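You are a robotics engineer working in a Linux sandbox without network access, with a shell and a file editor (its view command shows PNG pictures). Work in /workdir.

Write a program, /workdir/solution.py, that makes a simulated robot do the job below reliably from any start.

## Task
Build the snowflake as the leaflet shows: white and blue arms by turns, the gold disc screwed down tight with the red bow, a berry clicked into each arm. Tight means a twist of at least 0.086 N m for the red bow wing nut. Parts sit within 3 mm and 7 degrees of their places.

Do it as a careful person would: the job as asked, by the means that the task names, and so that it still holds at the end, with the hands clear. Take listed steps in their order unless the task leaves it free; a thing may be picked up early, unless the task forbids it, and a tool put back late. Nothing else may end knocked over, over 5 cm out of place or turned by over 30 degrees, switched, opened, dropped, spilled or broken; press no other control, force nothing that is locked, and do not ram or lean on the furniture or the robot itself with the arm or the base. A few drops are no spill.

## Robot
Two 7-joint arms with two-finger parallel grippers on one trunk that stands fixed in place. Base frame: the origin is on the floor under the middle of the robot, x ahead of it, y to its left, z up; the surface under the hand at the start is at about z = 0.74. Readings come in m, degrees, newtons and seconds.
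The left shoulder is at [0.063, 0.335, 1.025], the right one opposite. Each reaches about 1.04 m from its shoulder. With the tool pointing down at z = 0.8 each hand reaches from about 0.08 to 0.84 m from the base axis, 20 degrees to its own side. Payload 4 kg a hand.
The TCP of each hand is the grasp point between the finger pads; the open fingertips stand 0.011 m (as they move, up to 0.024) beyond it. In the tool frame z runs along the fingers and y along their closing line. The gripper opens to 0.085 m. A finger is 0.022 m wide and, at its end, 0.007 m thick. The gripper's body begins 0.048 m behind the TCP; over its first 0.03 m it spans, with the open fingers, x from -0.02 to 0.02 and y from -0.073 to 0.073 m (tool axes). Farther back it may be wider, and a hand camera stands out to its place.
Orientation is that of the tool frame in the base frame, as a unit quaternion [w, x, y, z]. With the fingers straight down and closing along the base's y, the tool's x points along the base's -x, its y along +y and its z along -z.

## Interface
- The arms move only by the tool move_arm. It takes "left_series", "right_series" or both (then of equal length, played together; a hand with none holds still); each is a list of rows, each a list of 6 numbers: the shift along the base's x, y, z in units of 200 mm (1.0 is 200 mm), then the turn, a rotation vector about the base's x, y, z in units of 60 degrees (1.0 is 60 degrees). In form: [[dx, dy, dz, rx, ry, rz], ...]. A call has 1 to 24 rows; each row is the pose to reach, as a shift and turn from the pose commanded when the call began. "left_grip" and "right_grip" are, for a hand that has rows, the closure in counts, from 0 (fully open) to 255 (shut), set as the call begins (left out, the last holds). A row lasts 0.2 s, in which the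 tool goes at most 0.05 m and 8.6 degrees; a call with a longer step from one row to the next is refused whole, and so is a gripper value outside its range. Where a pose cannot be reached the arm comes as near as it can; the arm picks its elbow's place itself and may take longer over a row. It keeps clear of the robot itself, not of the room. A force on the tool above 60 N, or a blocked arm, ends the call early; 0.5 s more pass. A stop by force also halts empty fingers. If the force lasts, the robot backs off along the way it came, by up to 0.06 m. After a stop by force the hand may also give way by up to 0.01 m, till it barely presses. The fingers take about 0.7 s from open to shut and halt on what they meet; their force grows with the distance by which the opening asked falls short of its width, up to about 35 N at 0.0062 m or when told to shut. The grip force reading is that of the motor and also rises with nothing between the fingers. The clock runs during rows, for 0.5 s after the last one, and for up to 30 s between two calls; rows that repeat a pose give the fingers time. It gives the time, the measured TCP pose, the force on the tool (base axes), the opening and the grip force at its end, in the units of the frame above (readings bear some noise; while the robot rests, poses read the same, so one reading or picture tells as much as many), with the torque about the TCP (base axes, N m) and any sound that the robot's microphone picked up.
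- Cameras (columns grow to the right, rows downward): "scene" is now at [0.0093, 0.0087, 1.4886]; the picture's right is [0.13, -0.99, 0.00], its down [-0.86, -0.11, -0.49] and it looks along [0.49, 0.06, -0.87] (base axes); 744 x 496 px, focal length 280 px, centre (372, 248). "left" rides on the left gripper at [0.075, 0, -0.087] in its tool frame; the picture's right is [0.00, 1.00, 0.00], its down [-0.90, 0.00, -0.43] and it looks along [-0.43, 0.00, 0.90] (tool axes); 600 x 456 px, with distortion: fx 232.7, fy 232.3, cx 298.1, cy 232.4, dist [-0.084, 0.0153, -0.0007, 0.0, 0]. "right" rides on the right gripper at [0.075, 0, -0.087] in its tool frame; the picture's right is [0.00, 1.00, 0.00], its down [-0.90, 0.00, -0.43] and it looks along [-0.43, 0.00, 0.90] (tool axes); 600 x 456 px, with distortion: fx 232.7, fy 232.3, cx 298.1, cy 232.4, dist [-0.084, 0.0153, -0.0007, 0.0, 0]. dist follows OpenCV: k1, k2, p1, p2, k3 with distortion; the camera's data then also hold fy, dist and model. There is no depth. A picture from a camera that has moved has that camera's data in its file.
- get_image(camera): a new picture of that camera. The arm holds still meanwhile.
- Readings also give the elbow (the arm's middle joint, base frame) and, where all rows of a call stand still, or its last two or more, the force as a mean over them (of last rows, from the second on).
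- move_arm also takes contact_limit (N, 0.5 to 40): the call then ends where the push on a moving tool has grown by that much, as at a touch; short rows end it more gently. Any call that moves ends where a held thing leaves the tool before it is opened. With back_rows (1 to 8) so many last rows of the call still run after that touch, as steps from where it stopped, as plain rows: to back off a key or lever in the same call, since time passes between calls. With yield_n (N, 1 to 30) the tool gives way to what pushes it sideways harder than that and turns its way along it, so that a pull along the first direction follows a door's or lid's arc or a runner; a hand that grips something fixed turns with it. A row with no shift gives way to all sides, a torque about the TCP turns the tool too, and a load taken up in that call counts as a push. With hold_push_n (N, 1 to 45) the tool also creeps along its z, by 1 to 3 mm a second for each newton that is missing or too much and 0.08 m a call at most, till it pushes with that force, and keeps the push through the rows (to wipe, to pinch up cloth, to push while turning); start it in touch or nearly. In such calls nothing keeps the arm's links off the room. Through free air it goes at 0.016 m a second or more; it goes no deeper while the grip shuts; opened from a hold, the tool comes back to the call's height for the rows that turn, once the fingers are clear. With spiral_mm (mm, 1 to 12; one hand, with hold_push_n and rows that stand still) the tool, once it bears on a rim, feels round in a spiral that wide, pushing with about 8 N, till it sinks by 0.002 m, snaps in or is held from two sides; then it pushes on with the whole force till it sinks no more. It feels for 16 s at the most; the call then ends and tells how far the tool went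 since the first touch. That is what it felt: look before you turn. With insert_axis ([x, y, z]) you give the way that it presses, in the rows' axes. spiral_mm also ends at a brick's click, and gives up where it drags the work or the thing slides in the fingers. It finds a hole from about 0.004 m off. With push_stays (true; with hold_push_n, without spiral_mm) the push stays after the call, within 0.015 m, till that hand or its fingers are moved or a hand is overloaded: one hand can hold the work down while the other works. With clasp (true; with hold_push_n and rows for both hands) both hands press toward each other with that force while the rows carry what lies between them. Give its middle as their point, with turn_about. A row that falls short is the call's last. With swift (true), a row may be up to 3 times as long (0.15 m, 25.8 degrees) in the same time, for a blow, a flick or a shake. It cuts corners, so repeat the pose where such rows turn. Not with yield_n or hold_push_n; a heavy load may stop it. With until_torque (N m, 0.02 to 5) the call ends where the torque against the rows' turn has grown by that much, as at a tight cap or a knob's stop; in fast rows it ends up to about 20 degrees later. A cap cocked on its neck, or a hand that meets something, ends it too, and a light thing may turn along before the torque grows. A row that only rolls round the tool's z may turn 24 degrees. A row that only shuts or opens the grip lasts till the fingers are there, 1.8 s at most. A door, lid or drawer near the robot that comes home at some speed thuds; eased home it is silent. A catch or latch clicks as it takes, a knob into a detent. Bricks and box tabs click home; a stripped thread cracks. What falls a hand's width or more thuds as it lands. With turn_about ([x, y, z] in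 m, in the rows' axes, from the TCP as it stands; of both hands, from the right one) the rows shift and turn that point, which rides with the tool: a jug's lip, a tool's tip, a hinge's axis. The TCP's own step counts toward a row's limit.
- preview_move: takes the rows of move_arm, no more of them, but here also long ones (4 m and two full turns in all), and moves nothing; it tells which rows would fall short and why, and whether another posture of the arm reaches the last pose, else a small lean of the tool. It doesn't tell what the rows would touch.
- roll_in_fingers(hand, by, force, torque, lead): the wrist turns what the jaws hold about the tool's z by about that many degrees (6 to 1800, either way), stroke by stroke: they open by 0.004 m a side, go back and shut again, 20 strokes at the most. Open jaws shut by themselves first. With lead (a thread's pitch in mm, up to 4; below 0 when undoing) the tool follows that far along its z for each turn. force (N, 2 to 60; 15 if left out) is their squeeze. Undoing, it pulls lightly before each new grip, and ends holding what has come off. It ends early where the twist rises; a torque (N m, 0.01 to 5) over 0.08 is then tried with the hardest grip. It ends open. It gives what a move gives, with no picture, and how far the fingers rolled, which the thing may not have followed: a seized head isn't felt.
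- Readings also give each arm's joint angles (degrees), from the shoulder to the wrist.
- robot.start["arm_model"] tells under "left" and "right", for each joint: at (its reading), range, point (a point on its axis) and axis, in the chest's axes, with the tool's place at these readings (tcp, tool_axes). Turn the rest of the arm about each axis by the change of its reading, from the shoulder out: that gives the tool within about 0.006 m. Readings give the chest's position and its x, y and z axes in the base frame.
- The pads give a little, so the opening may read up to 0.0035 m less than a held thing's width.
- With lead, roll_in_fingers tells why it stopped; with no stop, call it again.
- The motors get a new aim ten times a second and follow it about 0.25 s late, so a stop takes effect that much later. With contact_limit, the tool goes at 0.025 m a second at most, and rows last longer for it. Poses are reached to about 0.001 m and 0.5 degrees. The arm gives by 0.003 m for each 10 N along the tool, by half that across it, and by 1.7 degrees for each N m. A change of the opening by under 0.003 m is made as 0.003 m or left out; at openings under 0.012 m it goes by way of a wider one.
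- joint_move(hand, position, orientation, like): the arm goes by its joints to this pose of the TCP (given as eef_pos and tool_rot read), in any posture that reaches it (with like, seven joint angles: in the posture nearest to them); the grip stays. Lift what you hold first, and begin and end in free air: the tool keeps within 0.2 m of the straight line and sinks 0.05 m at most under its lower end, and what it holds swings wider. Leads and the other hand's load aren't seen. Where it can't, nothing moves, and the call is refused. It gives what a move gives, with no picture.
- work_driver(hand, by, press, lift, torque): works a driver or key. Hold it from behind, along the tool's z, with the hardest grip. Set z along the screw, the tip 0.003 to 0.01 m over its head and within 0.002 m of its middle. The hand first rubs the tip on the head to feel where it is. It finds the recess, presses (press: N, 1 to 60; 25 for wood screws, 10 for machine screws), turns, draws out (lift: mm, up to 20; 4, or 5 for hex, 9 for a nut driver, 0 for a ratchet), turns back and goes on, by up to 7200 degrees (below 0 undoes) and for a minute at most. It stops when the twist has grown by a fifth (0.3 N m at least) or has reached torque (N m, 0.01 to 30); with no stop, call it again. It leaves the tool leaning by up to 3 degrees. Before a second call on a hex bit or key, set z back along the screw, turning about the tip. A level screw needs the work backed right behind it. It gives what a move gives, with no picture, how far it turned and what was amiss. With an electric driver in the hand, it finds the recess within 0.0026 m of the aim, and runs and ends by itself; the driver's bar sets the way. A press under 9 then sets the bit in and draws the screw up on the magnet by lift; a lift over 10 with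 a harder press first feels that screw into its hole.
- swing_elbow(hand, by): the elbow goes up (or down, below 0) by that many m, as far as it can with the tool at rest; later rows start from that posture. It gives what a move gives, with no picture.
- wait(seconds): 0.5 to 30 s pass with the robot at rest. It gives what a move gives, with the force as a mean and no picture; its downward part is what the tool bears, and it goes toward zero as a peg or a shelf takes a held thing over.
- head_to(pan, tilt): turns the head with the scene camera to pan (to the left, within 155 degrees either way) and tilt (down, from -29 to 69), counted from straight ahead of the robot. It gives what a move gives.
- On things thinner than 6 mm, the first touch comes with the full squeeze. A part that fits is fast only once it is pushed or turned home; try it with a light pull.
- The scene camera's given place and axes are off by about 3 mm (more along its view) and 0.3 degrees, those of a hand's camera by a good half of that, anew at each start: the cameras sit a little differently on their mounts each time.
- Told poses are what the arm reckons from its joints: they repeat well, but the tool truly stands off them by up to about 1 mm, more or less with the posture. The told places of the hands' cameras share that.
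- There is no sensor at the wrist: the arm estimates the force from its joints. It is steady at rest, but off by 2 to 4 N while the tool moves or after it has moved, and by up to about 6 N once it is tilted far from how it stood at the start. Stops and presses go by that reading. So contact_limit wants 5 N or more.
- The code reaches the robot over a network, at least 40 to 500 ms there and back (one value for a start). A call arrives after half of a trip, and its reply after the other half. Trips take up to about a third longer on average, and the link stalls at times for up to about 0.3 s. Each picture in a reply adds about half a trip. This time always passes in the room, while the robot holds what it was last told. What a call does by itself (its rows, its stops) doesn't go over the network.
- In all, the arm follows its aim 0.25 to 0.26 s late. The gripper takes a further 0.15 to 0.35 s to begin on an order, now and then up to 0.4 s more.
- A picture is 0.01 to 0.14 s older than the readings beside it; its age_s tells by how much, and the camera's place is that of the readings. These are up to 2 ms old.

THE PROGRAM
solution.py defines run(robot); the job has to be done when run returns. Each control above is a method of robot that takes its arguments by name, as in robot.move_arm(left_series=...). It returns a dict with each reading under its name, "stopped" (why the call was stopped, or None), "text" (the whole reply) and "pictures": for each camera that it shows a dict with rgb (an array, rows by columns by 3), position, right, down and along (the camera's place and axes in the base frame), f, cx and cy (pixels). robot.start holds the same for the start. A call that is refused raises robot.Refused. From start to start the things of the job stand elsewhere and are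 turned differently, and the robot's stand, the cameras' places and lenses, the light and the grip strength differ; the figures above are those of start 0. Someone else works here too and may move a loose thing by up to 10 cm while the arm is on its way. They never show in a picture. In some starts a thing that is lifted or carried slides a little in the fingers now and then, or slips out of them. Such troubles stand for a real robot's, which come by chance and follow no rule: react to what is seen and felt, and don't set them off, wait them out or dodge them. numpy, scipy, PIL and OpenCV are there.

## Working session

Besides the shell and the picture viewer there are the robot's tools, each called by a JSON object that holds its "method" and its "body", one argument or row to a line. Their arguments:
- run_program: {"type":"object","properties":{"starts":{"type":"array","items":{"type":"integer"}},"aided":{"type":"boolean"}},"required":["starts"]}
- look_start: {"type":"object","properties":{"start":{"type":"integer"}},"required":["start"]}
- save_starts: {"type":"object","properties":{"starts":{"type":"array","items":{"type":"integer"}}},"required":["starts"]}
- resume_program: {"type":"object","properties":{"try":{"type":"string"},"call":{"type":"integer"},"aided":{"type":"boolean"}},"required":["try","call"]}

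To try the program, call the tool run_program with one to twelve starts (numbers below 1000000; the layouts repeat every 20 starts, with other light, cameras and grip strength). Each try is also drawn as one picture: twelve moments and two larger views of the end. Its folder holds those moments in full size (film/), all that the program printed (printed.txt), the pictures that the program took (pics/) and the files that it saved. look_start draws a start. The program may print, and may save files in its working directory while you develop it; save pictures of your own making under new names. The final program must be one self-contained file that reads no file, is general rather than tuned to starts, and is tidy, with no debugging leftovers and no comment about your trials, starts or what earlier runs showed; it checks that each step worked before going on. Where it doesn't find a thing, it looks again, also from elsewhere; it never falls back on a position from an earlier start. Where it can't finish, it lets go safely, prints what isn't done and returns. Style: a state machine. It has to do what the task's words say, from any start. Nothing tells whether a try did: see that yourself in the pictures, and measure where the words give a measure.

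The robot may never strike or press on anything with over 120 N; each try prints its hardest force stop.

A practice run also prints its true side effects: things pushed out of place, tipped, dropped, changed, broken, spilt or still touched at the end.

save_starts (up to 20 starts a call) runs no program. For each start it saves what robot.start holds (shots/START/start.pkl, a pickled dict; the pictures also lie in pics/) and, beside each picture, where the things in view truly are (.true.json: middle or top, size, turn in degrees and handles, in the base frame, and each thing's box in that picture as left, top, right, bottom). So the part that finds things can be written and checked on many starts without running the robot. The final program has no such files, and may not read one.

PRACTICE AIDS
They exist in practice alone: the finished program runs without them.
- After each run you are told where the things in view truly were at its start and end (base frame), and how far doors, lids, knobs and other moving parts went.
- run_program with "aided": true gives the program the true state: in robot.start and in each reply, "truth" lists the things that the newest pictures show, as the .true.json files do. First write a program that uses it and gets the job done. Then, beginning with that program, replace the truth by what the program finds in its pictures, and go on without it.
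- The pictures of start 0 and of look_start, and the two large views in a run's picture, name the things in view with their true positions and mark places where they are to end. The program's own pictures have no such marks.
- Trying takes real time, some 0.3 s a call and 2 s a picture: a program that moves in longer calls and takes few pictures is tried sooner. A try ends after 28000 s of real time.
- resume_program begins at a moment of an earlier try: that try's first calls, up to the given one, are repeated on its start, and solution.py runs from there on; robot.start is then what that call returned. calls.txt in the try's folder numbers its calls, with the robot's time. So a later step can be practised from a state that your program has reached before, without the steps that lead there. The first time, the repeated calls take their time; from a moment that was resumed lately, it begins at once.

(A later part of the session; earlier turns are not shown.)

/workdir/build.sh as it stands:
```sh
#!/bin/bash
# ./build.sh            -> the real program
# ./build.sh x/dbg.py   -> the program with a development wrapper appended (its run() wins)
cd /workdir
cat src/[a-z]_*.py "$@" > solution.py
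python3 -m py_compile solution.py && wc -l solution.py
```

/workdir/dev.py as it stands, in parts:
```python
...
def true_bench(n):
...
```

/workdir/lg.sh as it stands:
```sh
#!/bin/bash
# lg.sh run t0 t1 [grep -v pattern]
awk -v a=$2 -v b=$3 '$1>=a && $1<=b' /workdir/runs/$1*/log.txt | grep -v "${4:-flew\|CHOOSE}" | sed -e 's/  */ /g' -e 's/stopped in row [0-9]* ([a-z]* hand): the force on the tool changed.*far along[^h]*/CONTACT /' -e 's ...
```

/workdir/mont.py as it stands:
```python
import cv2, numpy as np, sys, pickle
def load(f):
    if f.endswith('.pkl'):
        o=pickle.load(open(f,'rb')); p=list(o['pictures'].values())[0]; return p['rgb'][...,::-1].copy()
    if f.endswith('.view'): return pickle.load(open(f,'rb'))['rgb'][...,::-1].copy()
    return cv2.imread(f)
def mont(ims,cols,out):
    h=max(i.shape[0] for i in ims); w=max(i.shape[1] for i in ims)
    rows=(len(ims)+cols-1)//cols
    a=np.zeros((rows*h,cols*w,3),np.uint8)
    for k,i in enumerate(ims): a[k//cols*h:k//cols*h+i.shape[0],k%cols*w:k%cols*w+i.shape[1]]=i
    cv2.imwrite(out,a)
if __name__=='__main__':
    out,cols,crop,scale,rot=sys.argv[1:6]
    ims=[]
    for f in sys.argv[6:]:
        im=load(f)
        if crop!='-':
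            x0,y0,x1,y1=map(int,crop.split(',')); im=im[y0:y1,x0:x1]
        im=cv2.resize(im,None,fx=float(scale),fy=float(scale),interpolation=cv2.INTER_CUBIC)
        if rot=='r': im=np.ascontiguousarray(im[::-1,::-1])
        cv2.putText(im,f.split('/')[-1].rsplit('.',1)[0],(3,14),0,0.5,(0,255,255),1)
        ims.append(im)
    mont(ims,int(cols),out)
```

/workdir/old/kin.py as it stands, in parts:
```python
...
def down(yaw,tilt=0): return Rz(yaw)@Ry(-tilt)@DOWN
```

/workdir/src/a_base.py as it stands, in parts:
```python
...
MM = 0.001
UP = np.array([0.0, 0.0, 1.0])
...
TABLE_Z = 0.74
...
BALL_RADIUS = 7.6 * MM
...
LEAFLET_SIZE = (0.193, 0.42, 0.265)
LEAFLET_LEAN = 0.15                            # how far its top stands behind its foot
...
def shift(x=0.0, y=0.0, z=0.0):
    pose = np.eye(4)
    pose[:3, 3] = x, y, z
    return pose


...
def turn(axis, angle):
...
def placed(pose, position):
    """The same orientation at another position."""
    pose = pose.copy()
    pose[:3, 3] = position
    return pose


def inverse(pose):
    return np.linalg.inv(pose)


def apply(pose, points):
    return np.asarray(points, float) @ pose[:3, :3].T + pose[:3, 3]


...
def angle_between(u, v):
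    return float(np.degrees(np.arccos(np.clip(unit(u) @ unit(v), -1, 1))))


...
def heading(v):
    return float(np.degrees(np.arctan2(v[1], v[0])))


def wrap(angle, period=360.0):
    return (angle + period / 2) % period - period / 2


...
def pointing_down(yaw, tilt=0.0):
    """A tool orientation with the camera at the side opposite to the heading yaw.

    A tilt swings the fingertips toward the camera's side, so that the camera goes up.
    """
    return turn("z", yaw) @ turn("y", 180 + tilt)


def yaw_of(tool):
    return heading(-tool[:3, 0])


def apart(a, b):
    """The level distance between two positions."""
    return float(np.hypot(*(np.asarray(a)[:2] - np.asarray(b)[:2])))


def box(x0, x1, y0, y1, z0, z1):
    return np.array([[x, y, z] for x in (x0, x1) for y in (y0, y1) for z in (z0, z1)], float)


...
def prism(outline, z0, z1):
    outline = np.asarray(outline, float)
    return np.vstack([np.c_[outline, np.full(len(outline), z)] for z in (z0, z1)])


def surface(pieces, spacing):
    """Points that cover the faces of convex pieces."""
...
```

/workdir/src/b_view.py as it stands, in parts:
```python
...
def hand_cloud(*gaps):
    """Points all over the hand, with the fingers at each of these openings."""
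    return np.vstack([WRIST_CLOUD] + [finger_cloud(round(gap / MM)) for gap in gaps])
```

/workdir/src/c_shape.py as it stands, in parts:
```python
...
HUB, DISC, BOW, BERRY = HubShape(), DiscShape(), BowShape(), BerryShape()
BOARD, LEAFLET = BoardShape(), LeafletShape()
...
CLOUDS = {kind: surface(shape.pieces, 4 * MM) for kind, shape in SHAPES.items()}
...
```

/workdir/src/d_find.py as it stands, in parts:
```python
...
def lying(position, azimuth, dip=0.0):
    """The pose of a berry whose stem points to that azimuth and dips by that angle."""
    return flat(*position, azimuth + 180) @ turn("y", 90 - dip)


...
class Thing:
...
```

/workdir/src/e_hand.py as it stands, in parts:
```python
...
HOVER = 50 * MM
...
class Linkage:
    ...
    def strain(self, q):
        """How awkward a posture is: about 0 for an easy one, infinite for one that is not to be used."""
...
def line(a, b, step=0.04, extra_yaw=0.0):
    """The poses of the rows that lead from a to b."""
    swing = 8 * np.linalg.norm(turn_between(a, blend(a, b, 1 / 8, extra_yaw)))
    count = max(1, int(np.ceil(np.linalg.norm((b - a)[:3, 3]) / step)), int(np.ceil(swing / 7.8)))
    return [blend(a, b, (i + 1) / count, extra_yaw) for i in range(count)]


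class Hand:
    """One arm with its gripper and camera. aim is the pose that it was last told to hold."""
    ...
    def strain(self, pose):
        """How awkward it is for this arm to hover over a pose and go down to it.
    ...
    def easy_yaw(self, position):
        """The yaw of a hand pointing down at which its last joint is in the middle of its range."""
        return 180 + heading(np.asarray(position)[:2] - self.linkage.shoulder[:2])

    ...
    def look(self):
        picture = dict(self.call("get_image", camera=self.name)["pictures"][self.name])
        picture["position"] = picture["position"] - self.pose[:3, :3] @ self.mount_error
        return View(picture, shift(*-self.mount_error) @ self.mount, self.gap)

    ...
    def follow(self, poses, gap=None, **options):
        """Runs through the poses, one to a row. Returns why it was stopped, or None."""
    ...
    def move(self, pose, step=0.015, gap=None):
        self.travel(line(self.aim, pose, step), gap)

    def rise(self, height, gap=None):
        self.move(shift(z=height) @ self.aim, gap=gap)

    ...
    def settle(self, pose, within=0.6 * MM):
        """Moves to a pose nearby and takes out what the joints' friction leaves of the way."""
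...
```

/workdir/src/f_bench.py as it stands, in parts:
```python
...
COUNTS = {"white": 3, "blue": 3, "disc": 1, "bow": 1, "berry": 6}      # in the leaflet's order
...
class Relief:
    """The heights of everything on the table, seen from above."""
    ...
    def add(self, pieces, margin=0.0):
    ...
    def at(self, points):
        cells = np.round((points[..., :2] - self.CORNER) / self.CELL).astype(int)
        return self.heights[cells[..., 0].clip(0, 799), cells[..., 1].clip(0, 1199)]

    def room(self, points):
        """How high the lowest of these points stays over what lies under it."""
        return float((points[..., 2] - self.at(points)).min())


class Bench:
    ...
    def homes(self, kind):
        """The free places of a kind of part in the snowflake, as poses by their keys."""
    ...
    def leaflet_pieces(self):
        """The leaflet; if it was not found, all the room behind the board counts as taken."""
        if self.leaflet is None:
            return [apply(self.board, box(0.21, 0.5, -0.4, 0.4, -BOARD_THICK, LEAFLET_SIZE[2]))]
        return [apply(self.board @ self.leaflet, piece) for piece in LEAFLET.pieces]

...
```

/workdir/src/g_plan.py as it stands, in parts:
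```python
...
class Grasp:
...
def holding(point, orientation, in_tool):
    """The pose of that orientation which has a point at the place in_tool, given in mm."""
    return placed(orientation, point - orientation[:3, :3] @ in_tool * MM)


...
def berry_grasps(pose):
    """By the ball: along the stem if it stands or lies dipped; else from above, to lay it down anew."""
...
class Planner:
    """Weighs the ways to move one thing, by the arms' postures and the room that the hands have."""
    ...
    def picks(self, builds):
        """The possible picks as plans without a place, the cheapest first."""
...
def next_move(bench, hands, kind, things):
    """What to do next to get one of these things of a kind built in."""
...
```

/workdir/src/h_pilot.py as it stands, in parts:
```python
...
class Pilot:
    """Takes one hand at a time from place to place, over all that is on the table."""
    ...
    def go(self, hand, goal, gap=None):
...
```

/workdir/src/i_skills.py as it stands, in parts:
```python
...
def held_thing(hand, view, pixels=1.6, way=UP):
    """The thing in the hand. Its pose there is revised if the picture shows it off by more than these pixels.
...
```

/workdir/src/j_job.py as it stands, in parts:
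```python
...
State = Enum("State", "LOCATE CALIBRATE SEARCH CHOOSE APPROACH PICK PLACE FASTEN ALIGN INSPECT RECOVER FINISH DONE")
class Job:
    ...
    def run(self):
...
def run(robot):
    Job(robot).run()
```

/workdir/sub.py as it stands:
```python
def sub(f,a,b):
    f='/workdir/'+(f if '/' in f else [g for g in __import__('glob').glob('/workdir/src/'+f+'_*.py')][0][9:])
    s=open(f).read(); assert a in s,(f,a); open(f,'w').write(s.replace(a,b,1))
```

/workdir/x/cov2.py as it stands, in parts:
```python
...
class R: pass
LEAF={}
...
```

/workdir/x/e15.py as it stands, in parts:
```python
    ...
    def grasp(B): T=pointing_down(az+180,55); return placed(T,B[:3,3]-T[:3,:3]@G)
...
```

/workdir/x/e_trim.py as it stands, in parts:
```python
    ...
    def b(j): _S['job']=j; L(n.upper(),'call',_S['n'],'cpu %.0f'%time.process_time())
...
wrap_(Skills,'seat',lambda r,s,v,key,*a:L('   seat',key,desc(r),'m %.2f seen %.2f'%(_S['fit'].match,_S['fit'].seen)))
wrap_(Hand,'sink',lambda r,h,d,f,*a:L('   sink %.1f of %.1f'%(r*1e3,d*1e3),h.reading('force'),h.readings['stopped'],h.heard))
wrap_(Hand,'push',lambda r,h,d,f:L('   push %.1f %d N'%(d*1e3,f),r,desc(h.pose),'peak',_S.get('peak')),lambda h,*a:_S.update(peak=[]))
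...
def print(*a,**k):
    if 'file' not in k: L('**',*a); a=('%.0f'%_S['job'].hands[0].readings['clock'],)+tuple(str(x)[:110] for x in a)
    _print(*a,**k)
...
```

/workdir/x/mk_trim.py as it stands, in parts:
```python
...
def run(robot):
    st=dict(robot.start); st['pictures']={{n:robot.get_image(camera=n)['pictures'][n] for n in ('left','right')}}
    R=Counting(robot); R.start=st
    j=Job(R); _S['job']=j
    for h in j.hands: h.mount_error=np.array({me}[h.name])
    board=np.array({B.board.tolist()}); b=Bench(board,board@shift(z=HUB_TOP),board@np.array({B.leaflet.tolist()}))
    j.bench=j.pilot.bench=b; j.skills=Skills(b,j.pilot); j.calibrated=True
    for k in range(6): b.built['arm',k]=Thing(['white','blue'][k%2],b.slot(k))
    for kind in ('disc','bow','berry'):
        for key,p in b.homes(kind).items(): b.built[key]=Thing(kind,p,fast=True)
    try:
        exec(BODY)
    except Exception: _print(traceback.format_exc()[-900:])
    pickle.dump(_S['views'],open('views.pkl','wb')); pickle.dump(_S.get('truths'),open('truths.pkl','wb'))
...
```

View /workdir/o.png

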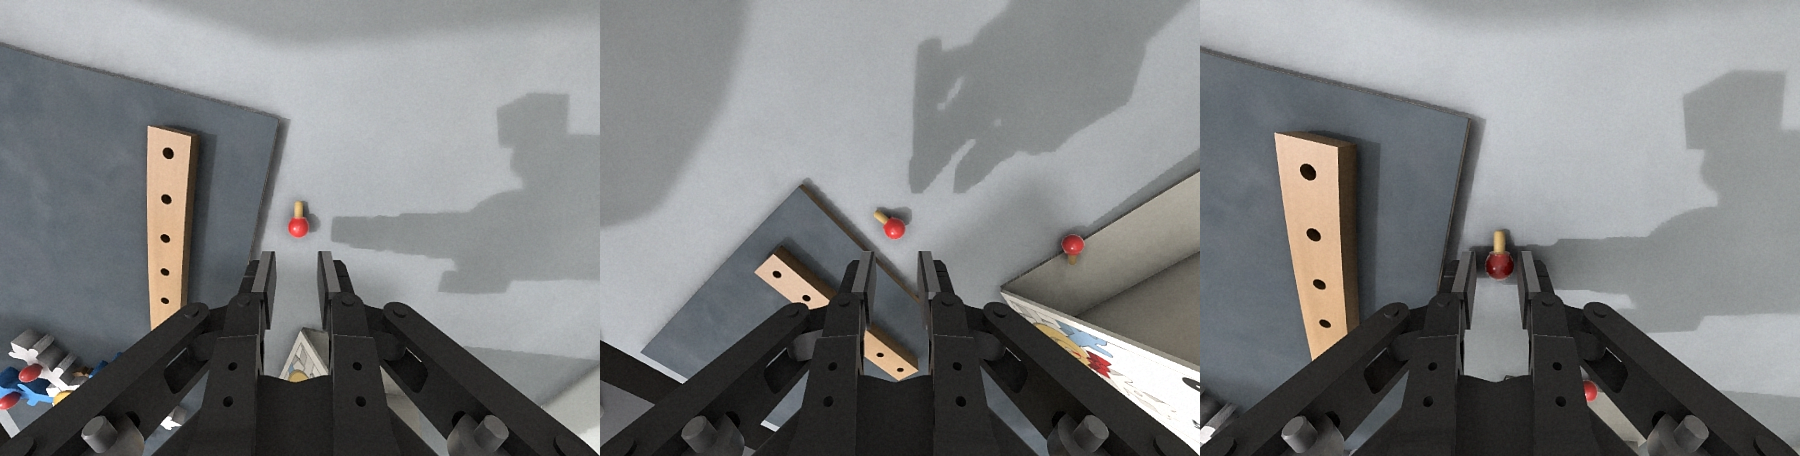

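```bash
cd /workdir && cat sub.py && cat > x/p11.py <<'EOF'
import sys; sys.path.insert(0,'/workdir')
from sub import sub
sub('a','''LEAFLET_LEAN = 0.15                            # how far its top stands behind its foot
''','''LEAFLET_LEAN = 0.15                            # how far its top stands behind its foot
LEAFLET_FOOT = 3 * MM                          # the plate that it stands on
''')
sub('c','''    """A card that leans back on a stand; the origin lies in the middle of its foot, x to its back."""
''','''    """A card that leans back on a stand with open sides; the origin lies in the middle of its foot, x to its back."""
''')
sub('c','''        self.pieces = [box(LEAFLET_LEAN * k / 16 - depth / 2, depth / 2, -width / 2, width / 2,
                           height * k / 16, height * (k + 1) / 16) for k in range(16)]
''','''        self.card = apply(foot @ lean, prism(corners, -2 * MM, 0))
        steps = apply(foot, np.outer(np.linspace(0, 1, 25) ** 1.5, [run[0], 0, run[1]]))
        self.pieces = [box(low[0], depth / 2, -width / 2, width / 2, 0, high[2]) for low, high in zip(steps, steps[1:])]
''')
sub('f','''    def relief(self, margin, without=None):''','''    def in_leaflet(self, points):
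        """Which points lie in an open side of the leaflet's stand."""
        if self.leaflet is None:
            return np.zeros(len(points), bool)
        depth, width, height = LEAFLET_SIZE
        x, y, z = apply(shift(depth / 2) @ inverse(self.board @ self.leaflet), points).T
        behind_card = x > z * LEAFLET_LEAN / height + 8 * MM + self.leaflet_doubt
        return behind_card & (x < LEAFLET_LEAN) & (abs(abs(y) - width / 2 + 30 * MM) < 33 * MM + self.leaflet_doubt)

    def relief(self, margin, without=None):''')
sub('f','''        leaflet = surface([np.vstack(self.leaflet_pieces())], 15 * MM)
''','''        printed = self.leaflet_pieces() if self.leaflet is None else [apply(self.board @ self.leaflet, LEAFLET.card)]
        leaflet = surface(printed, 15 * MM)
''')
sub('e','''HOVER = 50 * MM
''','''HOVER = 50 * MM
RUN_IN = 28 * MM        # the last stretch to a thing, on which the hand feels its way
''')
sub('e','''    def rise(self, height, gap=None):
        self.move(shift(z=height) @ self.aim, gap=gap)

    def sink(self, depth, force, step=4 * MM):''','''    def rise(self, height, way=UP):
        self.move(shift(*way * height) @ self.aim)

    def sink(self, depth, force, step=4 * MM, way=UP):''')
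sub('e','''        start, goal, before = self.pose[2, 3], shift(z=-depth) @ self.aim, np.inf
        while before - self.pose[2, 3] > 2 * MM:
            before = self.pose[2, 3]
            if not self.follow(line(self.aim, goal, step), contact_limit=force):
                break
        return start - self.pose[2, 3]
''','''        start, goal, gone, before = self.pose, shift(*-way * depth) @ self.aim, 0.0, -np.inf
        while gone - before > 2 * MM:
            stopped = self.follow(line(self.aim, goal, step), contact_limit=force)
            before, gone = gone, (start - self.pose)[:3, 3] @ way
            if not stopped:
                break
        return gone
''')
sub('g','''    span: float = 0.0       # the width of a foam part before the fingers squash it

''','''    span: float = 0.0       # the width of a foam part before the fingers squash it
    slanted: bool = False   # the hand comes and goes along its fingers, not from above

    def way(self, tool):
        return -tool[:3, 2] if self.slanted else UP

    def backed(self, distance):
        """The tool's pose on its way to the grasp."""
        return shift(*self.way(self.tool) * distance) @ self.tool

''')
sub('g','''    """By the ball: along the stem if it stands or lies dipped; else from above, to lay it down anew."""''',
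'''    """By the ball: along the stem if it stands or lies dipped; else from above or aslant, to lay it down anew."""''')
sub('g','''    for yaw in range(0, 360, 15):
        orientation = pointing_down(yaw)
        across = np.vstack([apply(pose, piece) - ball for piece in BERRY.pieces]) @ orientation[:3, 1] / MM
        for offset, lean in ((0, 0), (-4, 0), (4, 0), (-7, 0), (7, 0), (3, -20), (-3, 20)):
            tool = holding(ball, orientation @ turn("y", lean), [offset, -(across.max() + across.min()) / 2, 19])
            cost = 3 + abs(offset) / 5 + abs(lean) / 20
            opening = (np.ptp(across) + 8) * MM
            yield Grasp(tool, opening, (12 * MM,), (13.5 * MM, 29 * MM), cost, true=False, reserve=6 * MM)
''','''    for yaw in range(0, 360, 10):
        across = np.vstack([apply(pose, piece) - ball for piece in BERRY.pieces]) @ pointing_down(yaw)[:3, 1] / MM
        middle = (across.max() + across.min()) / 2
        anyhow = dict(opening=(np.ptp(across) + 8) * MM, squeezes=(12 * MM,), widths=(13.5 * MM, 29 * MM), true=False)
        for offset, lean in ((0, 0), (-4, 0), (4, 0), (-7, 0), (7, 0), (8.5, 0), (3, -20), (-3, 20)):
            tool = holding(ball, pointing_down(yaw, lean), [offset, -middle, 19])
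            yield Grasp(tool, cost=3 + abs(offset) / 5 + abs(lean) / 20 + (offset > 8), reserve=6 * MM, **anyhow)
        tool = holding(ball, pointing_down(yaw, 55), [-5.8, -middle, 20.2])
        yield Grasp(tool, cost=9, reserve=3 * MM, slanted=True, **anyhow)
''')
sub('g','''    def crowding(self, tool, grasp, drop=0.0):
        """The cost of the room that the hand lacks, and by how much it has to stay higher."""
        cloud = apply(tool, hand_cloud(grasp.opening, np.mean(grasp.widths)))
        rooms = np.array([relief.room(cloud) for relief in self.reliefs])
''','''    def rooms(self, tool, grasp):
        """The room under the hand at each margin. Slanted fingers may reach into a side of the leaflet's stand."""
        cloud, over_foot = apply(tool, hand_cloud(grasp.opening, np.mean(grasp.widths))), np.inf
        if grasp.slanted:
            inside = self.bench.in_leaflet(cloud)
            over_foot = cloud[inside, 2].min(initial=np.inf) - TABLE_Z - LEAFLET_FOOT
            cloud = np.vstack([cloud[~inside], cloud + grasp.way(tool) * RUN_IN])
        return np.minimum([relief.room(cloud) for relief in self.reliefs], over_foot)

    def crowding(self, tool, grasp, drop=0.0):
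        """The cost of the room that the hand lacks, and by how much it has to stay higher."""
        rooms = self.rooms(tool, grasp)
''')
sub('i','''        self.pilot.go(hand, shift(z=28 * MM) @ grasp.tool, grasp.opening)
        hand.settle(shift(z=28 * MM) @ grasp.tool, 1 * MM)
        if hand.sink(28 * MM, 6) < 25 * MM:
''','''        self.pilot.go(hand, grasp.backed(RUN_IN), grasp.opening)
        hand.settle(grasp.backed(RUN_IN), 1 * MM)
        if hand.sink(RUN_IN, 6, way=grasp.way(grasp.tool)) < RUN_IN - 3 * MM:
''')
sub('i','''        hand.rise(HOVER)
        held_thing(hand, hand.look(), 0.0)
''','''        hand.rise(HOVER, grasp.way(tool))
        held_thing(hand, hand.look(), 0.0)
''')
sub('j','''shift(z=HOVER) @ old.grasp.tool, old.grasp.opening)''','''old.grasp.backed(HOVER), old.grasp.opening)''')
sub('j','''        hand.rise(max(0.0, Pilot.FLOOR + HOVER - hand.aim[2, 3]))
''','''        if plan.grasp and plan.grasp.slanted:
            hand.rise(RUN_IN, plan.grasp.way(hand.aim))
        hand.rise(max(0.0, Pilot.FLOOR + HOVER - hand.aim[2, 3]))
''')
sub('j','''        """Looks at a place from above, with whichever hand and from whichever side is the easiest."""
        relief, views = self.bench.relief(Pilot.MARGIN), []
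        for hand, (rank, yaw), back in product(self.hands, enumerate(yaws), (0.0, 0.05, 0.1)):
            pose = placed(pointing_down(hand.easy_yaw(point) + yaw), [point[0] - back, point[1], TABLE_Z + height])
            if relief.room(apply(pose, hand_cloud(0.085))) > Pilot.MARGIN:
                views.append((hand.strain(pose) + rank + 20 * back + 2 * apart(point, hand.aim[:3, 3]), hand, pose))
''','''        """Looks at a place from above, with whichever hand and from whichever side is the easiest."""
        relief, leaflet, views = self.bench.relief(Pilot.MARGIN), Relief(0.0).add(self.bench.leaflet_pieces()), []
        for hand, (rank, yaw), x, y in product(self.hands, enumerate(yaws), (0, -0.05, -0.1), (0, -0.09, 0.09)):
            pose = placed(pointing_down(hand.easy_yaw(point) + yaw), [point[0] + x, point[1] + y, TABLE_Z + height])
            if relief.room(apply(pose, hand_cloud(0.085))) > Pilot.MARGIN:
                blocked = leaflet.room(np.linspace((pose @ hand.mount)[:3, 3], point, 20)[:-2]) < 0
                cost = rank + 20 * abs(x) + 40 * abs(y) + 10 * blocked + 2 * apart(point, hand.aim[:3, 3])
                views.append((cost + hand.strain(pose), hand, pose))
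''')
sub('j','''        """Looks for missing parts: where one was lost, then all over the table, then from lower down."""''',
'''        """Looks for missing parts: where one was lost, all over the table, beside the leaflet, then from lower down."""''')
sub('j','''        for yaws in ((0, -70, 70), (-90, 90)):
            looks +=''','''        if bench.leaflet is not None:
            looks += [partial(self.look_at, apply(bench.board @ bench.leaflet, [x, y, 0]), 0.13, yaws)
                      for x, y, yaws in ((-0.03, 0.23, (90, 45)), (-0.11, 0.14, (0, 70, -70)), (-0.03, -0.23, (-90, -45)))]
        for yaws in ((0, -70, 70), (-90, 90)):
            looks +=''')
EOF
python3 x/p11.py && grep -n "rise(.*gap\|rise(.*, " src/* ; cat > x/cov3.py <<'EOF'
import sys; sys.path.insert(0,'/workdir'); sys.path.insert(0,'/workdir/x')
from dev import *
from multiprocessing import Pool
from cov2 import LEAF,R
def trial(seed,ret=False,mode=None):
    mode=mode or MODE
    rng=np.random.default_rng(seed); n=seed%20
    st=pickle.load(open(f'/workdir/shots/{n}/start.pkl','rb'))
    hands=[Hand(R(),k,dict(st)) for k in ('left','right')]
    for h in hands: h.aim=h.parking
    B=true_bench(n); B.leaflet=LEAF[n]; B.leaflet_doubt=MM; B.loose=[]
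    for k in COUNTS:
        for key,p in list(B.homes(k).items())[:5 if k=='berry' else 9]: B.built[key]=Thing(k,p)
    Lf=B.board@B.leaflet; d=(6.2+rng.uniform(0,1)**2*EXTRA)*MM
    for _ in range(999):
        p=[rng.uniform(-.0965,.0),.21+d,BALL_RADIUS] if mode=='side' else [-.0965-d,rng.uniform(.1,.21),BALL_RADIUS]
        P=lying(p,rng.uniform(0,360),rng.choice([0,17])); q=apply(P,CLOUDS['berry'])
        inside=(q[:,0]>-.0965)&(q[:,1]<.21)
        if not np.any(inside&((q[:,2]<.003)|((q[:,0]+.0965<(q[:,2]-.005)*.577+.003)&(q[:,0]+.0965>(q[:,2]-.005)*.577)))): break
    t=Thing('berry',Lf@P,.2); B.loose=[t]; t0=time.time()
    if ret: return B,hands,t
    plan=next_move(B,hands,'berry',[t])
    return seed,plan.cost,time.time()-t0,P,B.hub[0,3],plan.grasp.cost if plan.grasp else 0,d
EXTRA=12
if __name__=='__main__':
    MODE=sys.argv[1]
    with Pool() as p: res=p.map(trial,range(int(sys.argv[2])),1)
    bad=[a for a in res if not np.isfinite(a[1])]
    print(MODE,len(bad),'of',len(res),'max cpu %.0f'%max(a[2] for a in res),'grasp costs',sorted(round(a[5],1) for a in res if a[5]))
    for a in bad: print('   ',a[0],(a[3][:2,3]*1e3).round(),round(heading(-a[3][:3,2])),'hubx',a[4],'d %.1f'%(a[6]*1e3))
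EOF
./py x/cov3.py side 60; ./py x/cov3.py front 60
```

```text
def sub(f,a,b):
    f='/workdir/'+(f if '/' in f else [g for g in __import__('glob').glob('/workdir/src/'+f+'_*.py')][0][9:])
    s=open(f).read(); assert a in s,(f,a); open(f,'w').write(s.replace(a,b,1))
src/e_hand.py:169:    def rise(self, height, way=UP):
src/i_skills.py:88:        hand.rise(HOVER, grasp.way(tool))
src/j_job.py:251:            hand.rise(RUN_IN, plan.grasp.way(hand.aim))
src/j_job.py:252:        hand.rise(max(0.0, Pilot.FLOOR + HOVER - hand.aim[2, 3]))
side 32 of 60 max cpu 2 grasp costs [1.2, 2.4, 4.4, 4.4, 4.4, 4.4, 4.4, 4.6, 9, 9, 9, 9, 9, 9, 9, 9, 9, 9, 9, 9, 9, 9, 9, 9, 9, 9, 9, 9]
    0 [-70. 221.] 15 hubx 0.378 d 11.1
    1 [ -5. 219.] 52 hubx 0.578 d 9.3
    2 [-68. 217.] -67 hubx 0.528 d 7.0
    3 [-87. 216.] 156 hubx 0.378 d 6.3
    6 [-63. 220.] 133 hubx 0.478 d 9.7
    7 [-68. 221.] -46 hubx 0.478 d 10.9
    11 [-82. 216.] -26 hubx 0.528 d 6.4
    14 [-62. 224.] -107 hubx 0.378 d 14.5
    15 [-18. 222.] 124 hubx 0.478 d 12.0
    19 [ -7. 218.] 99 hubx 0.428 d 8.3
    20 [-52. 217.] 44 hubx 0.378 d 7.1
    21 [-38. 224.] -104 hubx 0.578 d 13.5
    22 [-77. 218.] 32 hubx 0.528 d 7.8
    24 [-57. 218.] -153 hubx 0.378 d 7.5
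    25 [-75. 217.] -84 hubx 0.378 d 6.5
    26 [-74. 219.] 24 hubx 0.478 d 9.1
    27 [-66. 222.] 44 hubx 0.478 d 12.0
    30 [-55. 217.] 33 hubx 0.428 d 6.9
    33 [-42. 219.] -33 hubx 0.428 d 8.6
    34 [-12. 216.] 87 hubx 0.378 d 6.2
    35 [-52. 218.] -23 hubx 0.478 d 7.6
    38 [-72. 219.] -101 hubx 0.478 d 9.0
    41 [-22. 227.] 45 hubx 0.578 d 17.1
    44 [-72. 216.] 146 hubx 0.378 d 6.4
    47 [-24. 223.] 167 hubx 0.478 d 12.8
    48 [-39. 218.] -175 hubx 0.528 d 8.0
    53 [-27. 216.] 119 hubx 0.428 d 6.2
    54 [-46. 217.] 29 hubx 0.378 d 6.8
    55 [-12. 225.] 79 hubx 0.478 d 14.5
    56 [-95. 223.] -7 hubx 0.378 d 12.5
    57 [-58. 222.] 56 hubx 0.428 d 11.8
    59 [-17. 220.] 42 hubx 0.428 d 10.3
front 20 of 60 max cpu 1 grasp costs [1.2, 1.2, 1.2, 1.2, 1.2, 3.2, 3.8, 3.8, 3.8, 3.8, 3.8, 3.8, 4.4, 4.4, 4.4, 4.4, 4.4, 4.4, 4.4, 4.4, 4.4, 4.4, 4.4, 4.4, 4.4, 4.4, 4.4, 4.4, 4.4, 4.4, 4.4, 4.4, 4.6, 9, 9, 9, 9, 9, 9, 9]
    2 [-104.  166.] -98 hubx 0.528 d 7.0
    7 [-107.  199.] -81 hubx 0.478 d 10.9
    11 [-103.  168.] 133 hubx 0.528 d 6.4
    12 [-103.  204.] 68 hubx 0.428 d 7.0
    16 [-107.  188.] 67 hubx 0.378 d 10.1
    18 [-105.  179.] 101 hubx 0.478 d 8.1
    20 [-104.  149.] -130 hubx 0.378 d 7.1
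    22 [-104.  161.] -141 hubx 0.528 d 7.8
    25 [-103.  100.] 78 hubx 0.378 d 6.5
    27 [-109.  202.] -76 hubx 0.478 d 12.0
    32 [-103.  163.] 136 hubx 0.428 d 6.5
    33 [-105.  165.] 129 hubx 0.428 d 8.6
    34 [-103.  134.] -118 hubx 0.378 d 6.2
    36 [-103.  116.] 118 hubx 0.378 d 6.6
    42 [-110.  148.] -51 hubx 0.528 d 13.4
    44 [-103.  118.] 122 hubx 0.378 d 6.4
    53 [-103.  179.] 119 hubx 0.428 d 6.2
    54 [-103.  185.] 139 hubx 0.378 d 6.8
    55 [-111.  196.] 79 hubx 0.478 d 14.5
    56 [-109.  160.] 85 hubx 0.378 d 12.5
```

```bash
cd /workdir && cat > x/q4.py <<'EOF'
import sys; sys.path.insert(0,'/workdir'); sys.path.insert(0,'/workdir/x')
from dev import *
import cov3
for seed in eval(sys.argv[2]):
    B,hands,t=cov3.trial(seed,True,sys.argv[1]); P=cov3.Planner(B,hands,t); Li=inverse(B.board@B.leaflet); out=[]
    gs=[g for g in cov3.berry_grasps(t.pose)]
    ok=[g for g in gs if np.isfinite(P.crowding(g.tool,g,g.reserve)[0])]
    print(seed,(apply(Li,t.position)*1e3).round(),round(heading(-(Li@t.pose)[:3,2])),'ok',len(ok),[(round(yaw_of(Li@g.tool)),round(hands[0].strain(g.tool),1)) for g in ok][:5],'picks',len(P.picks(False)))
    if not ok:
        g=min((g for g in gs if g.slanted),key=lambda g:angle_between(g.tool[:3,2],-inverse(Li)[:3,1]))
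        cloud=apply(g.tool,hand_cloud(g.opening,np.mean(g.widths))); ins=B.in_leaflet(cloud)
        for name,c in (('at',cloud[~ins]),('back',cloud+g.way(g.tool)*RUN_IN)):
            r=c[:,2]-P.reliefs[0].at(c); i=r.argmin(); print('     ',name,'%.1f'%(r[i]*1e3),(apply(Li,c[i])*1e3).round(1),'open %.0f'%(g.opening*1e3))
EOF
./py x/q4.py side "[0,2,6,14,15,19,20,30,33,34,47,48,53,55,59]"
```

```text
0 [-70. 221.   8.] 15 ok 0 [] picks 0
      at -52.1 [-35.4 214.2  23.2] open 34
      back 16.7 [-47.  244.1  17.3] open 34
2 [-68. 217.   8.] -67 ok 0 [] picks 0
      at -30.8 [-79.2 207.4  15.2] open 25
      back 16.7 [-48.7 239.9  17.3] open 25
6 [-63. 220.   8.] 133 ok 0 [] picks 0
      at -55.5 [-55.4 214.2   9.5] open 28
      back 17.0 [-49.5 243.4  17.3] open 28
14 [-62. 224.   8.] -107 ok 0 [] picks 0
      at -27.0 [-78.1 213.1  19.2] open 23
      back 17.1 [-41.9 245.9  17.3] open 23
15 [-18. 222.   8.] 124 ok 0 [] picks 0
      at -149.2 [ -3.  214.2  11. ] open 29
      back 16.8 [ -1.1 243.8  17.3] open 29
19 [ -7. 218.   8.] 99 ok 2 [(52, inf), (62, inf)] picks 0
20 [-52. 217.   8.] 44 ok 0 [] picks 0
      at -127.1 [-28.4 214.1   6.7] open 31
      back 16.7 [-30.4 240.2  17.3] open 31
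30 [-55. 217.   8.] 33 ok 0 [] picks 0
      at -30.5 [-73.9 211.3  24.6] open 32
      back 17.4 [-33.3 240.5  17.3] open 32
33 [-42. 219.   8.] -33 ok 0 [] picks 0
      at -129.8 [-18.9 214.1  17.1] open 33
      back 16.6 [-18.4 241.   17.4] open 33
34 [-12. 216.   8.] 87 ok 0 [] picks 0
      at -181.3 [  5.6 214.2   7.1] open 23
      back 17.1 [  7.4 237.6  17.3] open 23
47 [-24. 223.   8.] 167 ok 0 [] picks 0
      at -86.0 [-12.7 214.2  22.7] open 35
      back 16.8 [ -9.8 244.7  17.3] open 35
48 [-39. 218.   8.] -175 ok 0 [] picks 0
      at -114.0 [-25.4 214.1   6.9] open 35
      back 16.9 [-25.1 240.   17.3] open 35
53 [-27. 216.   8.] 119 ok 1 [(59, inf)] picks 0
55 [-12. 225.   8.] 79 ok 0 [] picks 0
      at -145.0 [ -2.7 214.1  15.1] open 23
      back 16.8 [  7.  246.2  17.3] open 23
59 [-17. 220.   8.] 42 ok 3 [(52, inf), (62, inf), (72, inf)] picks 0
```

```bash
cd /workdir && python3 - <<'EOF'
import sys; sys.path.insert(0,'/workdir')
from sub import sub
sub('f','''+ 8 * MM + self.leaflet_doubt
        return behind_card & (x < LEAFLET_LEAN) & (abs(abs(y) - width / 2 + 30 * MM) < 33 * MM + self.leaflet_doubt)''','''+ 3 * MM + self.leaflet_doubt
        return behind_card & (x < LEAFLET_LEAN) & (abs(abs(y) - width / 2 + 30 * MM) < 34 * MM + self.leaflet_doubt)''')
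EOF
cat > x/q5.py <<'EOF'
import sys; sys.path.insert(0,'/workdir'); sys.path.insert(0,'/workdir/x')
from dev import *
import cov3
for seed in eval(sys.argv[2]):
    B,hands,t=cov3.trial(seed,True,sys.argv[1]); P=cov3.Planner(B,hands,t); Li=inverse(B.board@B.leaflet); out=[]
    gs=[g for g in cov3.berry_grasps(t.pose)]
    ok=[g for g in gs if np.isfinite(P.crowding(g.tool,g,g.reserve)[0])]
    print(seed,(apply(Li,t.position)*1e3).round(),round(heading(-(Li@t.pose)[:3,2])),'ok',len(ok),[(round(yaw_of(Li@g.tool)),round(hands[0].strain(g.tool),1)) for g in ok][:5],'picks',len(P.picks(False)))
    if not ok:
        for g in sorted((g for g in gs if not g.true and g.cost>5.5 and not g.slanted),key=lambda g:abs(wrap(yaw_of(Li@g.tool),180)))[:2]:
            c=apply(g.tool,hand_cloud(g.opening,np.mean(g.widths)))
            r=c[:,2]-P.reliefs[0].at(c); i=r.argmin(); print('     ',round(yaw_of(Li@g.tool)),'%.1f'%(r[i]*1e3),(apply(Li,c[i])*1e3).round(1),'open %.0f'%(g.opening*1e3))
EOF
./py x/q5.py front "[7,16,20,27,42,55,56]"; ./py x/cov3.py side 60
```

```text
7 [-107.  199.    8.] -81 ok 0 [] picks 0
      -5 -27.0 [-89.8 173.8   2.7] open 34
      175 -51.3 [-13.2 205.9 108.8] open 34
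16 [-107.  188.    8.] 67 ok 0 [] picks 0
      -177 -51.3 [-13.5 198.  108.7] open 33
      3 -34.1 [-86.2 170.4   3.4] open 33
20 [-104.  149.    8.] -130 ok 1 [(0, inf)] picks 0
27 [-109.  202.    8.] -76 ok 0 [] picks 0
      -5 -27.0 [-90.5 183.1   2.8] open 34
      175 -51.3 [-14.4 209.5 108.8] open 34
42 [-110.  148.    8.] -51 ok 0 [] picks 0
      0 -19.9 [-90.4 126.1   2.8] open 31
      180 -51.2 [-16.6 164.1 108.8] open 31
55 [-111.  196.    8.] 79 ok 0 [] picks 0
      -4 -20.0 [-92.4 182.    2.7] open 34
      176 -37.9 [-17.5 195.1 108.8] open 34
56 [-109.  160.    8.] 85 ok 0 [] picks 0
      -177 -51.3 [-16.9 189.9 108.7] open 34
      3 -27.0 [-88.9 148.3   2.7] open 34
side 12 of 60 max cpu 2 grasp costs [1.2, 2.4, 4.4, 4.4, 4.4, 4.4, 4.4, 4.6, 9, 9, 9, 9, 9, 9, 9, 9, 9, 9, 9, 9, 9, 9, 9, 9, 9, 9, 9, 9, 9, 9, 9, 9, 9, 9, 9, 9, 9, 9, 9, 9, 9, 9, 9, 9, 9, 9, 9, 9]
    0 [-70. 221.] 15 hubx 0.378 d 11.1
    2 [-68. 217.] -67 hubx 0.528 d 7.0
    6 [-63. 220.] 133 hubx 0.478 d 9.7
    7 [-68. 221.] -46 hubx 0.478 d 10.9
    11 [-82. 216.] -26 hubx 0.528 d 6.4
    22 [-77. 218.] 32 hubx 0.528 d 7.8
    25 [-75. 217.] -84 hubx 0.378 d 6.5
    26 [-74. 219.] 24 hubx 0.478 d 9.1
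    30 [-55. 217.] 33 hubx 0.428 d 6.9
    38 [-72. 219.] -101 hubx 0.478 d 9.0
    44 [-72. 216.] 146 hubx 0.378 d 6.4
    56 [-95. 223.] -7 hubx 0.378 d 12.5
```

```bash
cd /workdir && python3 - <<'EOF'
import sys; sys.path.insert(0,'/workdir')
from sub import sub
sub('g','(7, 0), (8.5, 0), (3','(7, 0), (-8.5, 0), (3')
sub('g','(offset > 8)','(offset < -8)')
EOF
./py x/cov3.py front 60; ./py x/cov3.py side 60
```

```text
front 17 of 60 max cpu 2 grasp costs [1.2, 1.2, 1.2, 1.2, 1.2, 3.2, 3.8, 3.8, 3.8, 3.8, 3.8, 3.8, 4.4, 4.4, 4.4, 4.4, 4.4, 4.4, 4.4, 4.4, 4.4, 4.4, 4.4, 4.4, 4.4, 4.4, 4.4, 4.4, 4.6, 5.7, 5.7, 5.7, 5.7, 5.7, 5.7, 5.7, 9, 9, 9, 9, 9, 9, 9]
    2 [-104.  166.] -98 hubx 0.528 d 7.0
    7 [-107.  199.] -81 hubx 0.478 d 10.9
    11 [-103.  168.] 133 hubx 0.528 d 6.4
    12 [-103.  204.] 68 hubx 0.428 d 7.0
    16 [-107.  188.] 67 hubx 0.378 d 10.1
    20 [-104.  149.] -130 hubx 0.378 d 7.1
    22 [-104.  161.] -141 hubx 0.528 d 7.8
    25 [-103.  100.] 78 hubx 0.378 d 6.5
    27 [-109.  202.] -76 hubx 0.478 d 12.0
    32 [-103.  163.] 136 hubx 0.428 d 6.5
    34 [-103.  134.] -118 hubx 0.378 d 6.2
    36 [-103.  116.] 118 hubx 0.378 d 6.6
    42 [-110.  148.] -51 hubx 0.528 d 13.4
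    53 [-103.  179.] 119 hubx 0.428 d 6.2
    54 [-103.  185.] 139 hubx 0.378 d 6.8
    55 [-111.  196.] 79 hubx 0.478 d 14.5
    56 [-109.  160.] 85 hubx 0.378 d 12.5
side 12 of 60 max cpu 2 grasp costs [1.2, 2.4, 4.4, 4.4, 4.4, 4.4, 4.4, 4.6, 9, 9, 9, 9, 9, 9, 9, 9, 9, 9, 9, 9, 9, 9, 9, 9, 9, 9, 9, 9, 9, 9, 9, 9, 9, 9, 9, 9, 9, 9, 9, 9, 9, 9, 9, 9, 9, 9, 9, 9]
    0 [-70. 221.] 15 hubx 0.378 d 11.1
    2 [-68. 217.] -67 hubx 0.528 d 7.0
    6 [-63. 220.] 133 hubx 0.478 d 9.7
    7 [-68. 221.] -46 hubx 0.478 d 10.9
    11 [-82. 216.] -26 hubx 0.528 d 6.4
    22 [-77. 218.] 32 hubx 0.528 d 7.8
    25 [-75. 217.] -84 hubx 0.378 d 6.5
    26 [-74. 219.] 24 hubx 0.478 d 9.1
    30 [-55. 217.] 33 hubx 0.428 d 6.9
    38 [-72. 219.] -101 hubx 0.478 d 9.0
    44 [-72. 216.] 146 hubx 0.378 d 6.4
    56 [-95. 223.] -7 hubx 0.378 d 12.5
```

```bash
cd /workdir && ./py x/q5.py front "[7,16,20,27,42,55,56]"; sed -i 's/key=lambda g:abs(wrap(yaw_of(Li@g.tool),180)))\[:2\]/key=lambda g:abs(wrap(yaw_of(Li@g.tool)+90*(sys.argv[1]=="side"))))[:2]/' x/q5.py;  ./py x/q5.py side "[0,2,6,11,22,56]"
```

```text
7 [-107.  199.    8.] -81 ok 0 [] picks 0
      -5 -6.6 [-118.5  176.1    2.7] open 34
      175 -79.4 [  3.7 204.5 108.8] open 34
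16 [-107.  188.    8.] 67 ok 0 [] picks 0
      -177 -79.5 [  3.5 198.8 108.7] open 33
      3 -6.4 [-117.   211.     2.7] open 33
20 [-104.  149.    8.] -130 ok 2 [(0, inf), (0, inf)] picks 0
27 [-109.  202.    8.] -76 ok 0 [] picks 0
      -5 -6.6 [-119.7  179.7    2.7] open 34
      175 -79.4 [  2.6 208.2 108.8] open 34
42 [-110.  148.    8.] -51 ok 0 [] picks 0
      0 -6.7 [-115.8  126.1    2.7] open 31
      180 -79.3 [  0.4 164.1 108.9] open 31
55 [-111.  196.    8.] 79 ok 0 [] picks 0
      -4 -6.6 [-121.1  183.9    2.7] open 34
      176 -79.5 [ -0.6 194.  108.8] open 34
56 [-109.  160.    8.] 85 ok 0 [] picks 0
      -177 -79.5 [  0.  190.7 108.7] open 34
      3 -6.4 [-119.5  182.9    2.7] open 34
0 [-70. 221.   8.] 15 ok 1 [(60, inf)] picks 0
2 [-68. 217.   8.] -67 ok 0 [] picks 0
      -90 -100.0 [ -9.7 211.5  73.9] open 25
      -80 -67.9 [-42.7 210.3  40.8] open 23
6 [-63. 220.   8.] 133 ok 3 [(53, inf), (63, inf), (73, inf)] picks 0
11 [-82. 216.   8.] -26 ok 0 [] picks 0
      -89 -82.4 [-29.1 211.8  51.1] open 33
      -99 -93.5 [-52.9 209.2   3.5] open 34
22 [-77. 218.   8.] 32 ok 1 [(50, inf)] picks 0
56 [-95. 223.   8.] -7 ok 0 [] picks 0
      -87 -24.0 [-65.4 212.9  40.7] open 34
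      -97 -64.1 [-45.4 210.7  44.5] open 34
```

```bash
cd /workdir && tail -4 runs/039_start150/calls.txt | cut -c1-150 && cat > x/b1.py <<'EOF'
del b.built['berry',5]
j.locate=lambda:State.CHOOSE
j.run()
EOF
./py x/mk_trim.py 039_start150 x/b1.py && sed -i 's/exec(BODY)/exec(BODY,dict(globals(),j=j,b=b,R=R))/' x/e_trim.py x/mk_trim.py && ./build.sh x/e_trim.py
```

```text
908 1410.4 s preview_move
909 1414.8 s move_arm
910 1416.2 s head_to
911 1416.5 s get_image
{'left': [0.0011197147917876842, -0.0010856878828373463, 0.0005704834807883243], 'right': [-0.0002901776356059043, -0.0013696119835147136, -0.0011801860086953153]}
2350 solution.py
```

{"method": "resume_program", "body": {
  "try": "039_start150",
  "call": 909,
  "aided": true
}}

```text
start 150: the program ran to its end; ended at 1480 s after 38 calls; force stops 0; side effects: none; picture: runs/040_start150/film.png
truly, at the start (base frame, m): white snowflake arm middle [0.321, 0.278, 0.758], turned 4.0 degrees; blue snowflake arm middle [0.453, 0.184, 0.758], turned -81.0 degrees; white snowflake arm middle [0.409, 0.115, 0.758], turned -90.0 degrees; blue snowflake arm middle [0.372, -0.17, 0.758], turned 176.0 degrees; white snowflake arm middle [0.342, -0.288, 0.758], turned 83.0 degrees; blue snowflake arm middle [0.484, -0.33, 0.758], turned 98.0 degrees; gold cover disc middle [0.53, -0.24, 0.756], turned -90.0 degrees; red berry peg middle [0.562, 0.334, 0.746], turned -176.0 degrees; red berry peg middle [0.605, 0.248, 0.747], turned 69.0 degrees; red berry peg middle [0.565, 0.246, 0.757], turned -60.0 degrees; red berry peg middle [0.579, 0.184, 0.757], turned -93.0 degrees; red berry peg middle [0.513, -0.11, 0.757], turned 46.0 degrees; red berry peg middle [0.528, 0.125,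 0.765], turned -90.0 degrees; red bow wing nut middle [0.54, -0.424, 0.752], turned -74.0 degrees; snowflake hub middle [0.428, -0.05, 0.769], turned -90.0 degrees; snowflake work board middle [0.438, -0.05, 0.751], turned -90.0 degrees
truly, at the end (base frame, m): white snowflake arm middle [0.391, -0.112, 0.758], turned 148.0 degrees; blue snowflake arm middle [0.465, 0.011, 0.758], turned -31.0 degrees; white snowflake arm middle [0.395, 0.012, 0.758], turned 29.0 degrees; blue snowflake arm middle [0.464, -0.113, 0.758], turned -150.0 degrees; white snowflake arm middle [0.5, -0.051, 0.758], turned -91.0 degrees; blue snowflake arm middle [0.357, -0.049, 0.758], turned 89.0 degrees; gold cover disc middle [0.429, -0.051, 0.774], turned -91.0 degrees; red berry peg middle [0.349, -0.049, 0.769], turned -74.0 degrees; red berry peg middle [0.386, -0.12, 0.769], turned 46.0 degrees; red berry peg middle [0.391, 0.02, 0.769], turned 16.0 degrees; red berry peg middle [0.719, 0.134, 0.748], turned -10.0 degrees; red berry peg middle [0.47, 0.018, 0.769], turned -33.0 degrees; red berry peg middle [0.509, -0.051, 0.769], turned -89.0 degrees; red bow wing nut middle [0.429, -0.051, 0.788], turned 163.0 degrees; snowflake leaflet middle [0.74, -0.079, 0.873], turned -92.0 degrees; snowflake work board middle [0.438, -0.05, 0.751], turned -90.0 degrees
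Traceback (most recent call last):
  File "solution.py", line 2347, in run
    exec(BODY,dict(globals(),j=j,b=b,R=R))
    ~~~~^^^^^^^^^^^^^^^^^^^^^^^^^^^^^^^^^^
  File "<string>", line 3, in <module>
  File "solution.py", line 1994, in run
    state = getattr(self, state.name.lower())()
  File "solution.py", line 2279, in g
    r=f(*a,**k)
  File "solution.py", line 2161, in pick
    self.skills.pick(self.plan)
    ~~~~~~~~~~~~~~~~^^^^^^^^^^^
  File "solution.py", line 1742, in pick
    if hand.sink(RUN_IN, 6, way=grasp.way(grasp.tool)) < RUN_IN - 3 * MM:
       ~~~~~~~~~^^^^^^^^^^^^^^^^^^^^^^^^^^^^^^^^^^^^^^
  File "solution.py", line 2280, in g
    if after: after(r,*a,**k)
              ~~~~~^^^^^^^^^^
TypeError: <lambda>() got an unexpected keyword argument 'way'
```

```bash
cd /workdir && sed -i "s/wrap_(Hand,'sink',lambda r,h,d,f,\*a:/wrap_(Hand,'sink',lambda r,h,d,f,*a,**k:/" x/dbg.py && grep -n "'sink'" x/dbg.py | cut -c1-80 && ./py x/mk_trim.py 039_start150 x/b1.py && ./build.sh x/e_trim.py && W=200 ./lg.sh 040_start150 0 9999 "CHOOSE" | tail -32
```

```text
34:wrap_(Hand,'sink',lambda r,h,d,f,*a,**k:L('   sink %.1f of %.1f'%(r*1e3,d*1e3
{'left': [0.0011197147917876842, -0.0010856878828373463, 0.0005704834807883243], 'right': [-0.0002901776356059043, -0.0013696119835147136, -0.0011801860086953153]}
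2350 solution.py
1425.0 look 1 call 6 left [422.6 279.3 1019.5] ypr[0. -10.2 179.7] gap 0.0853
1425.0 saw missing ['berry']
1430.2 flew left [360. 449.7 1000.2] ypr[0. -0.2 179.7] [-57. 8. -39. 109. 5. 65. 16.]
1433.7 flew right [338.5 -170.9 1019.3] ypr[-0.2 -10. 179.8] [53. -2. 17. 115. 8. 60. -40.]
1433.7 look 2 call 11 right [338.4 -171.1 1018.9] ypr[-0.1 -9.9 179.9] gap 0.0844
1433.7 saw missing ['berry']
1438.5 flew right [430.9 -380.9 1019. ] ypr[-0.2 -9.9 179.9] [35. 4. 48. 110. -6. 58. 15.]
1438.5 look 3 call 14 right [430.6 -380.4 1018.6] ypr[-0.1 -9.9 179.9] gap 0.0844
1438.5 saw missing ['berry']
1442.9 flew right [359.6 -449.1 999.4] ypr[-0.1 -0. 179.9] [25. 6. 52. 112. -5. 65. 29.]
1447.2 flew left [611.9 154.3 869.4] ypr[74.7 -0.1 179.8] [17. 45. -2. 72. 2. 63. -93.]
1447.2 look 4 call 19 left [610.9 154.9 869.6] ypr[74.8 -0.1 179.7] gap 0.0853
1447.2 saw ber[719, 141, 748]t89 missing []
1447.2 plan none
1453.5 flew left [669.4 230.2 825.2] ypr[-16.4 -0.1 -180. ] [-2. 56. -25. 63. 23. 66. -6.]
1453.5 look 5 call 22 left [668.9 230. 825.5] ypr[-16.4 -0.1 -180. ] gap 0.0853
1453.5 saw ber[720, 140, 748]t91 missing []
1457.9 flew left [669.8 230.1 825.2] ypr[-71.2 -0.1 -179.9] [-6. 58. -36. 63. 33. 68. 43.]
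1457.9 look 6 call 25 left [668.9 229.5 825.3] ypr[-71.1 0.1 -180. ] gap 0.0853
1457.9 revised berry [719.9 139.3 747.2] ypr[-69. 89.7 -136.5] t90 m 1.00 [1. 1.]
1457.9 plan berry [719.9 139.3 747.2] ypr[-69. 89.7 -136.5] d0.18 left cost 29.8 g9.0 key None tool [718.9 152.5 763.6] ypr[-90. -55. -180.] place [478.9 -215. 757.1] ypr[-30. 89.8 -180. ]
1457.9 APPROACH call 25 cpu 10
1463.6 flew left [719.4 193. 792.5] ypr[-90.1 -55.2 179.9] [-28. 88. -68. 47. 16. 68. 93.]
1463.6 look 7 call 28 left [718.6 193.3 793. ] ypr[-90. -55. 179.9] gap 0.0244
1463.6 saw ber[720, 138, 748]t90 missing []
1463.6 swing
1471.8 flew left [719.2 193. 792.1] ypr[-21.8 -28.3 130.3] [-11. 74. -3. 49. -53. 78. 67.]
1471.8 look 8 call 32 left [718.9 193. 792.3] ypr[-21.8 -28.2 130.4] gap 0.0244
1471.8 revised berry [720. 138.2 747.3] ypr[-92.3 89.4 -159.7] t91 m 1.00 [1. 0.99]
1471.8 plan berry [720. 138.2 747.3] ypr[-92.3 89.4 -159.7] d0.18 left cost 32.9 g9.0 key None tool [719. 151.4 766.2] ypr[-90. -55. -180.] place [478.9 -215. 757.1] ypr[-30. 89.4 -180. ]
1471.8 PICK call 32 cpu 11
1476.7 flew left [719.8 173.8 782.7] ypr[-90.1 -55.3 179.9] [-13. 76. -11. 48. -46. 74. 119.]
```

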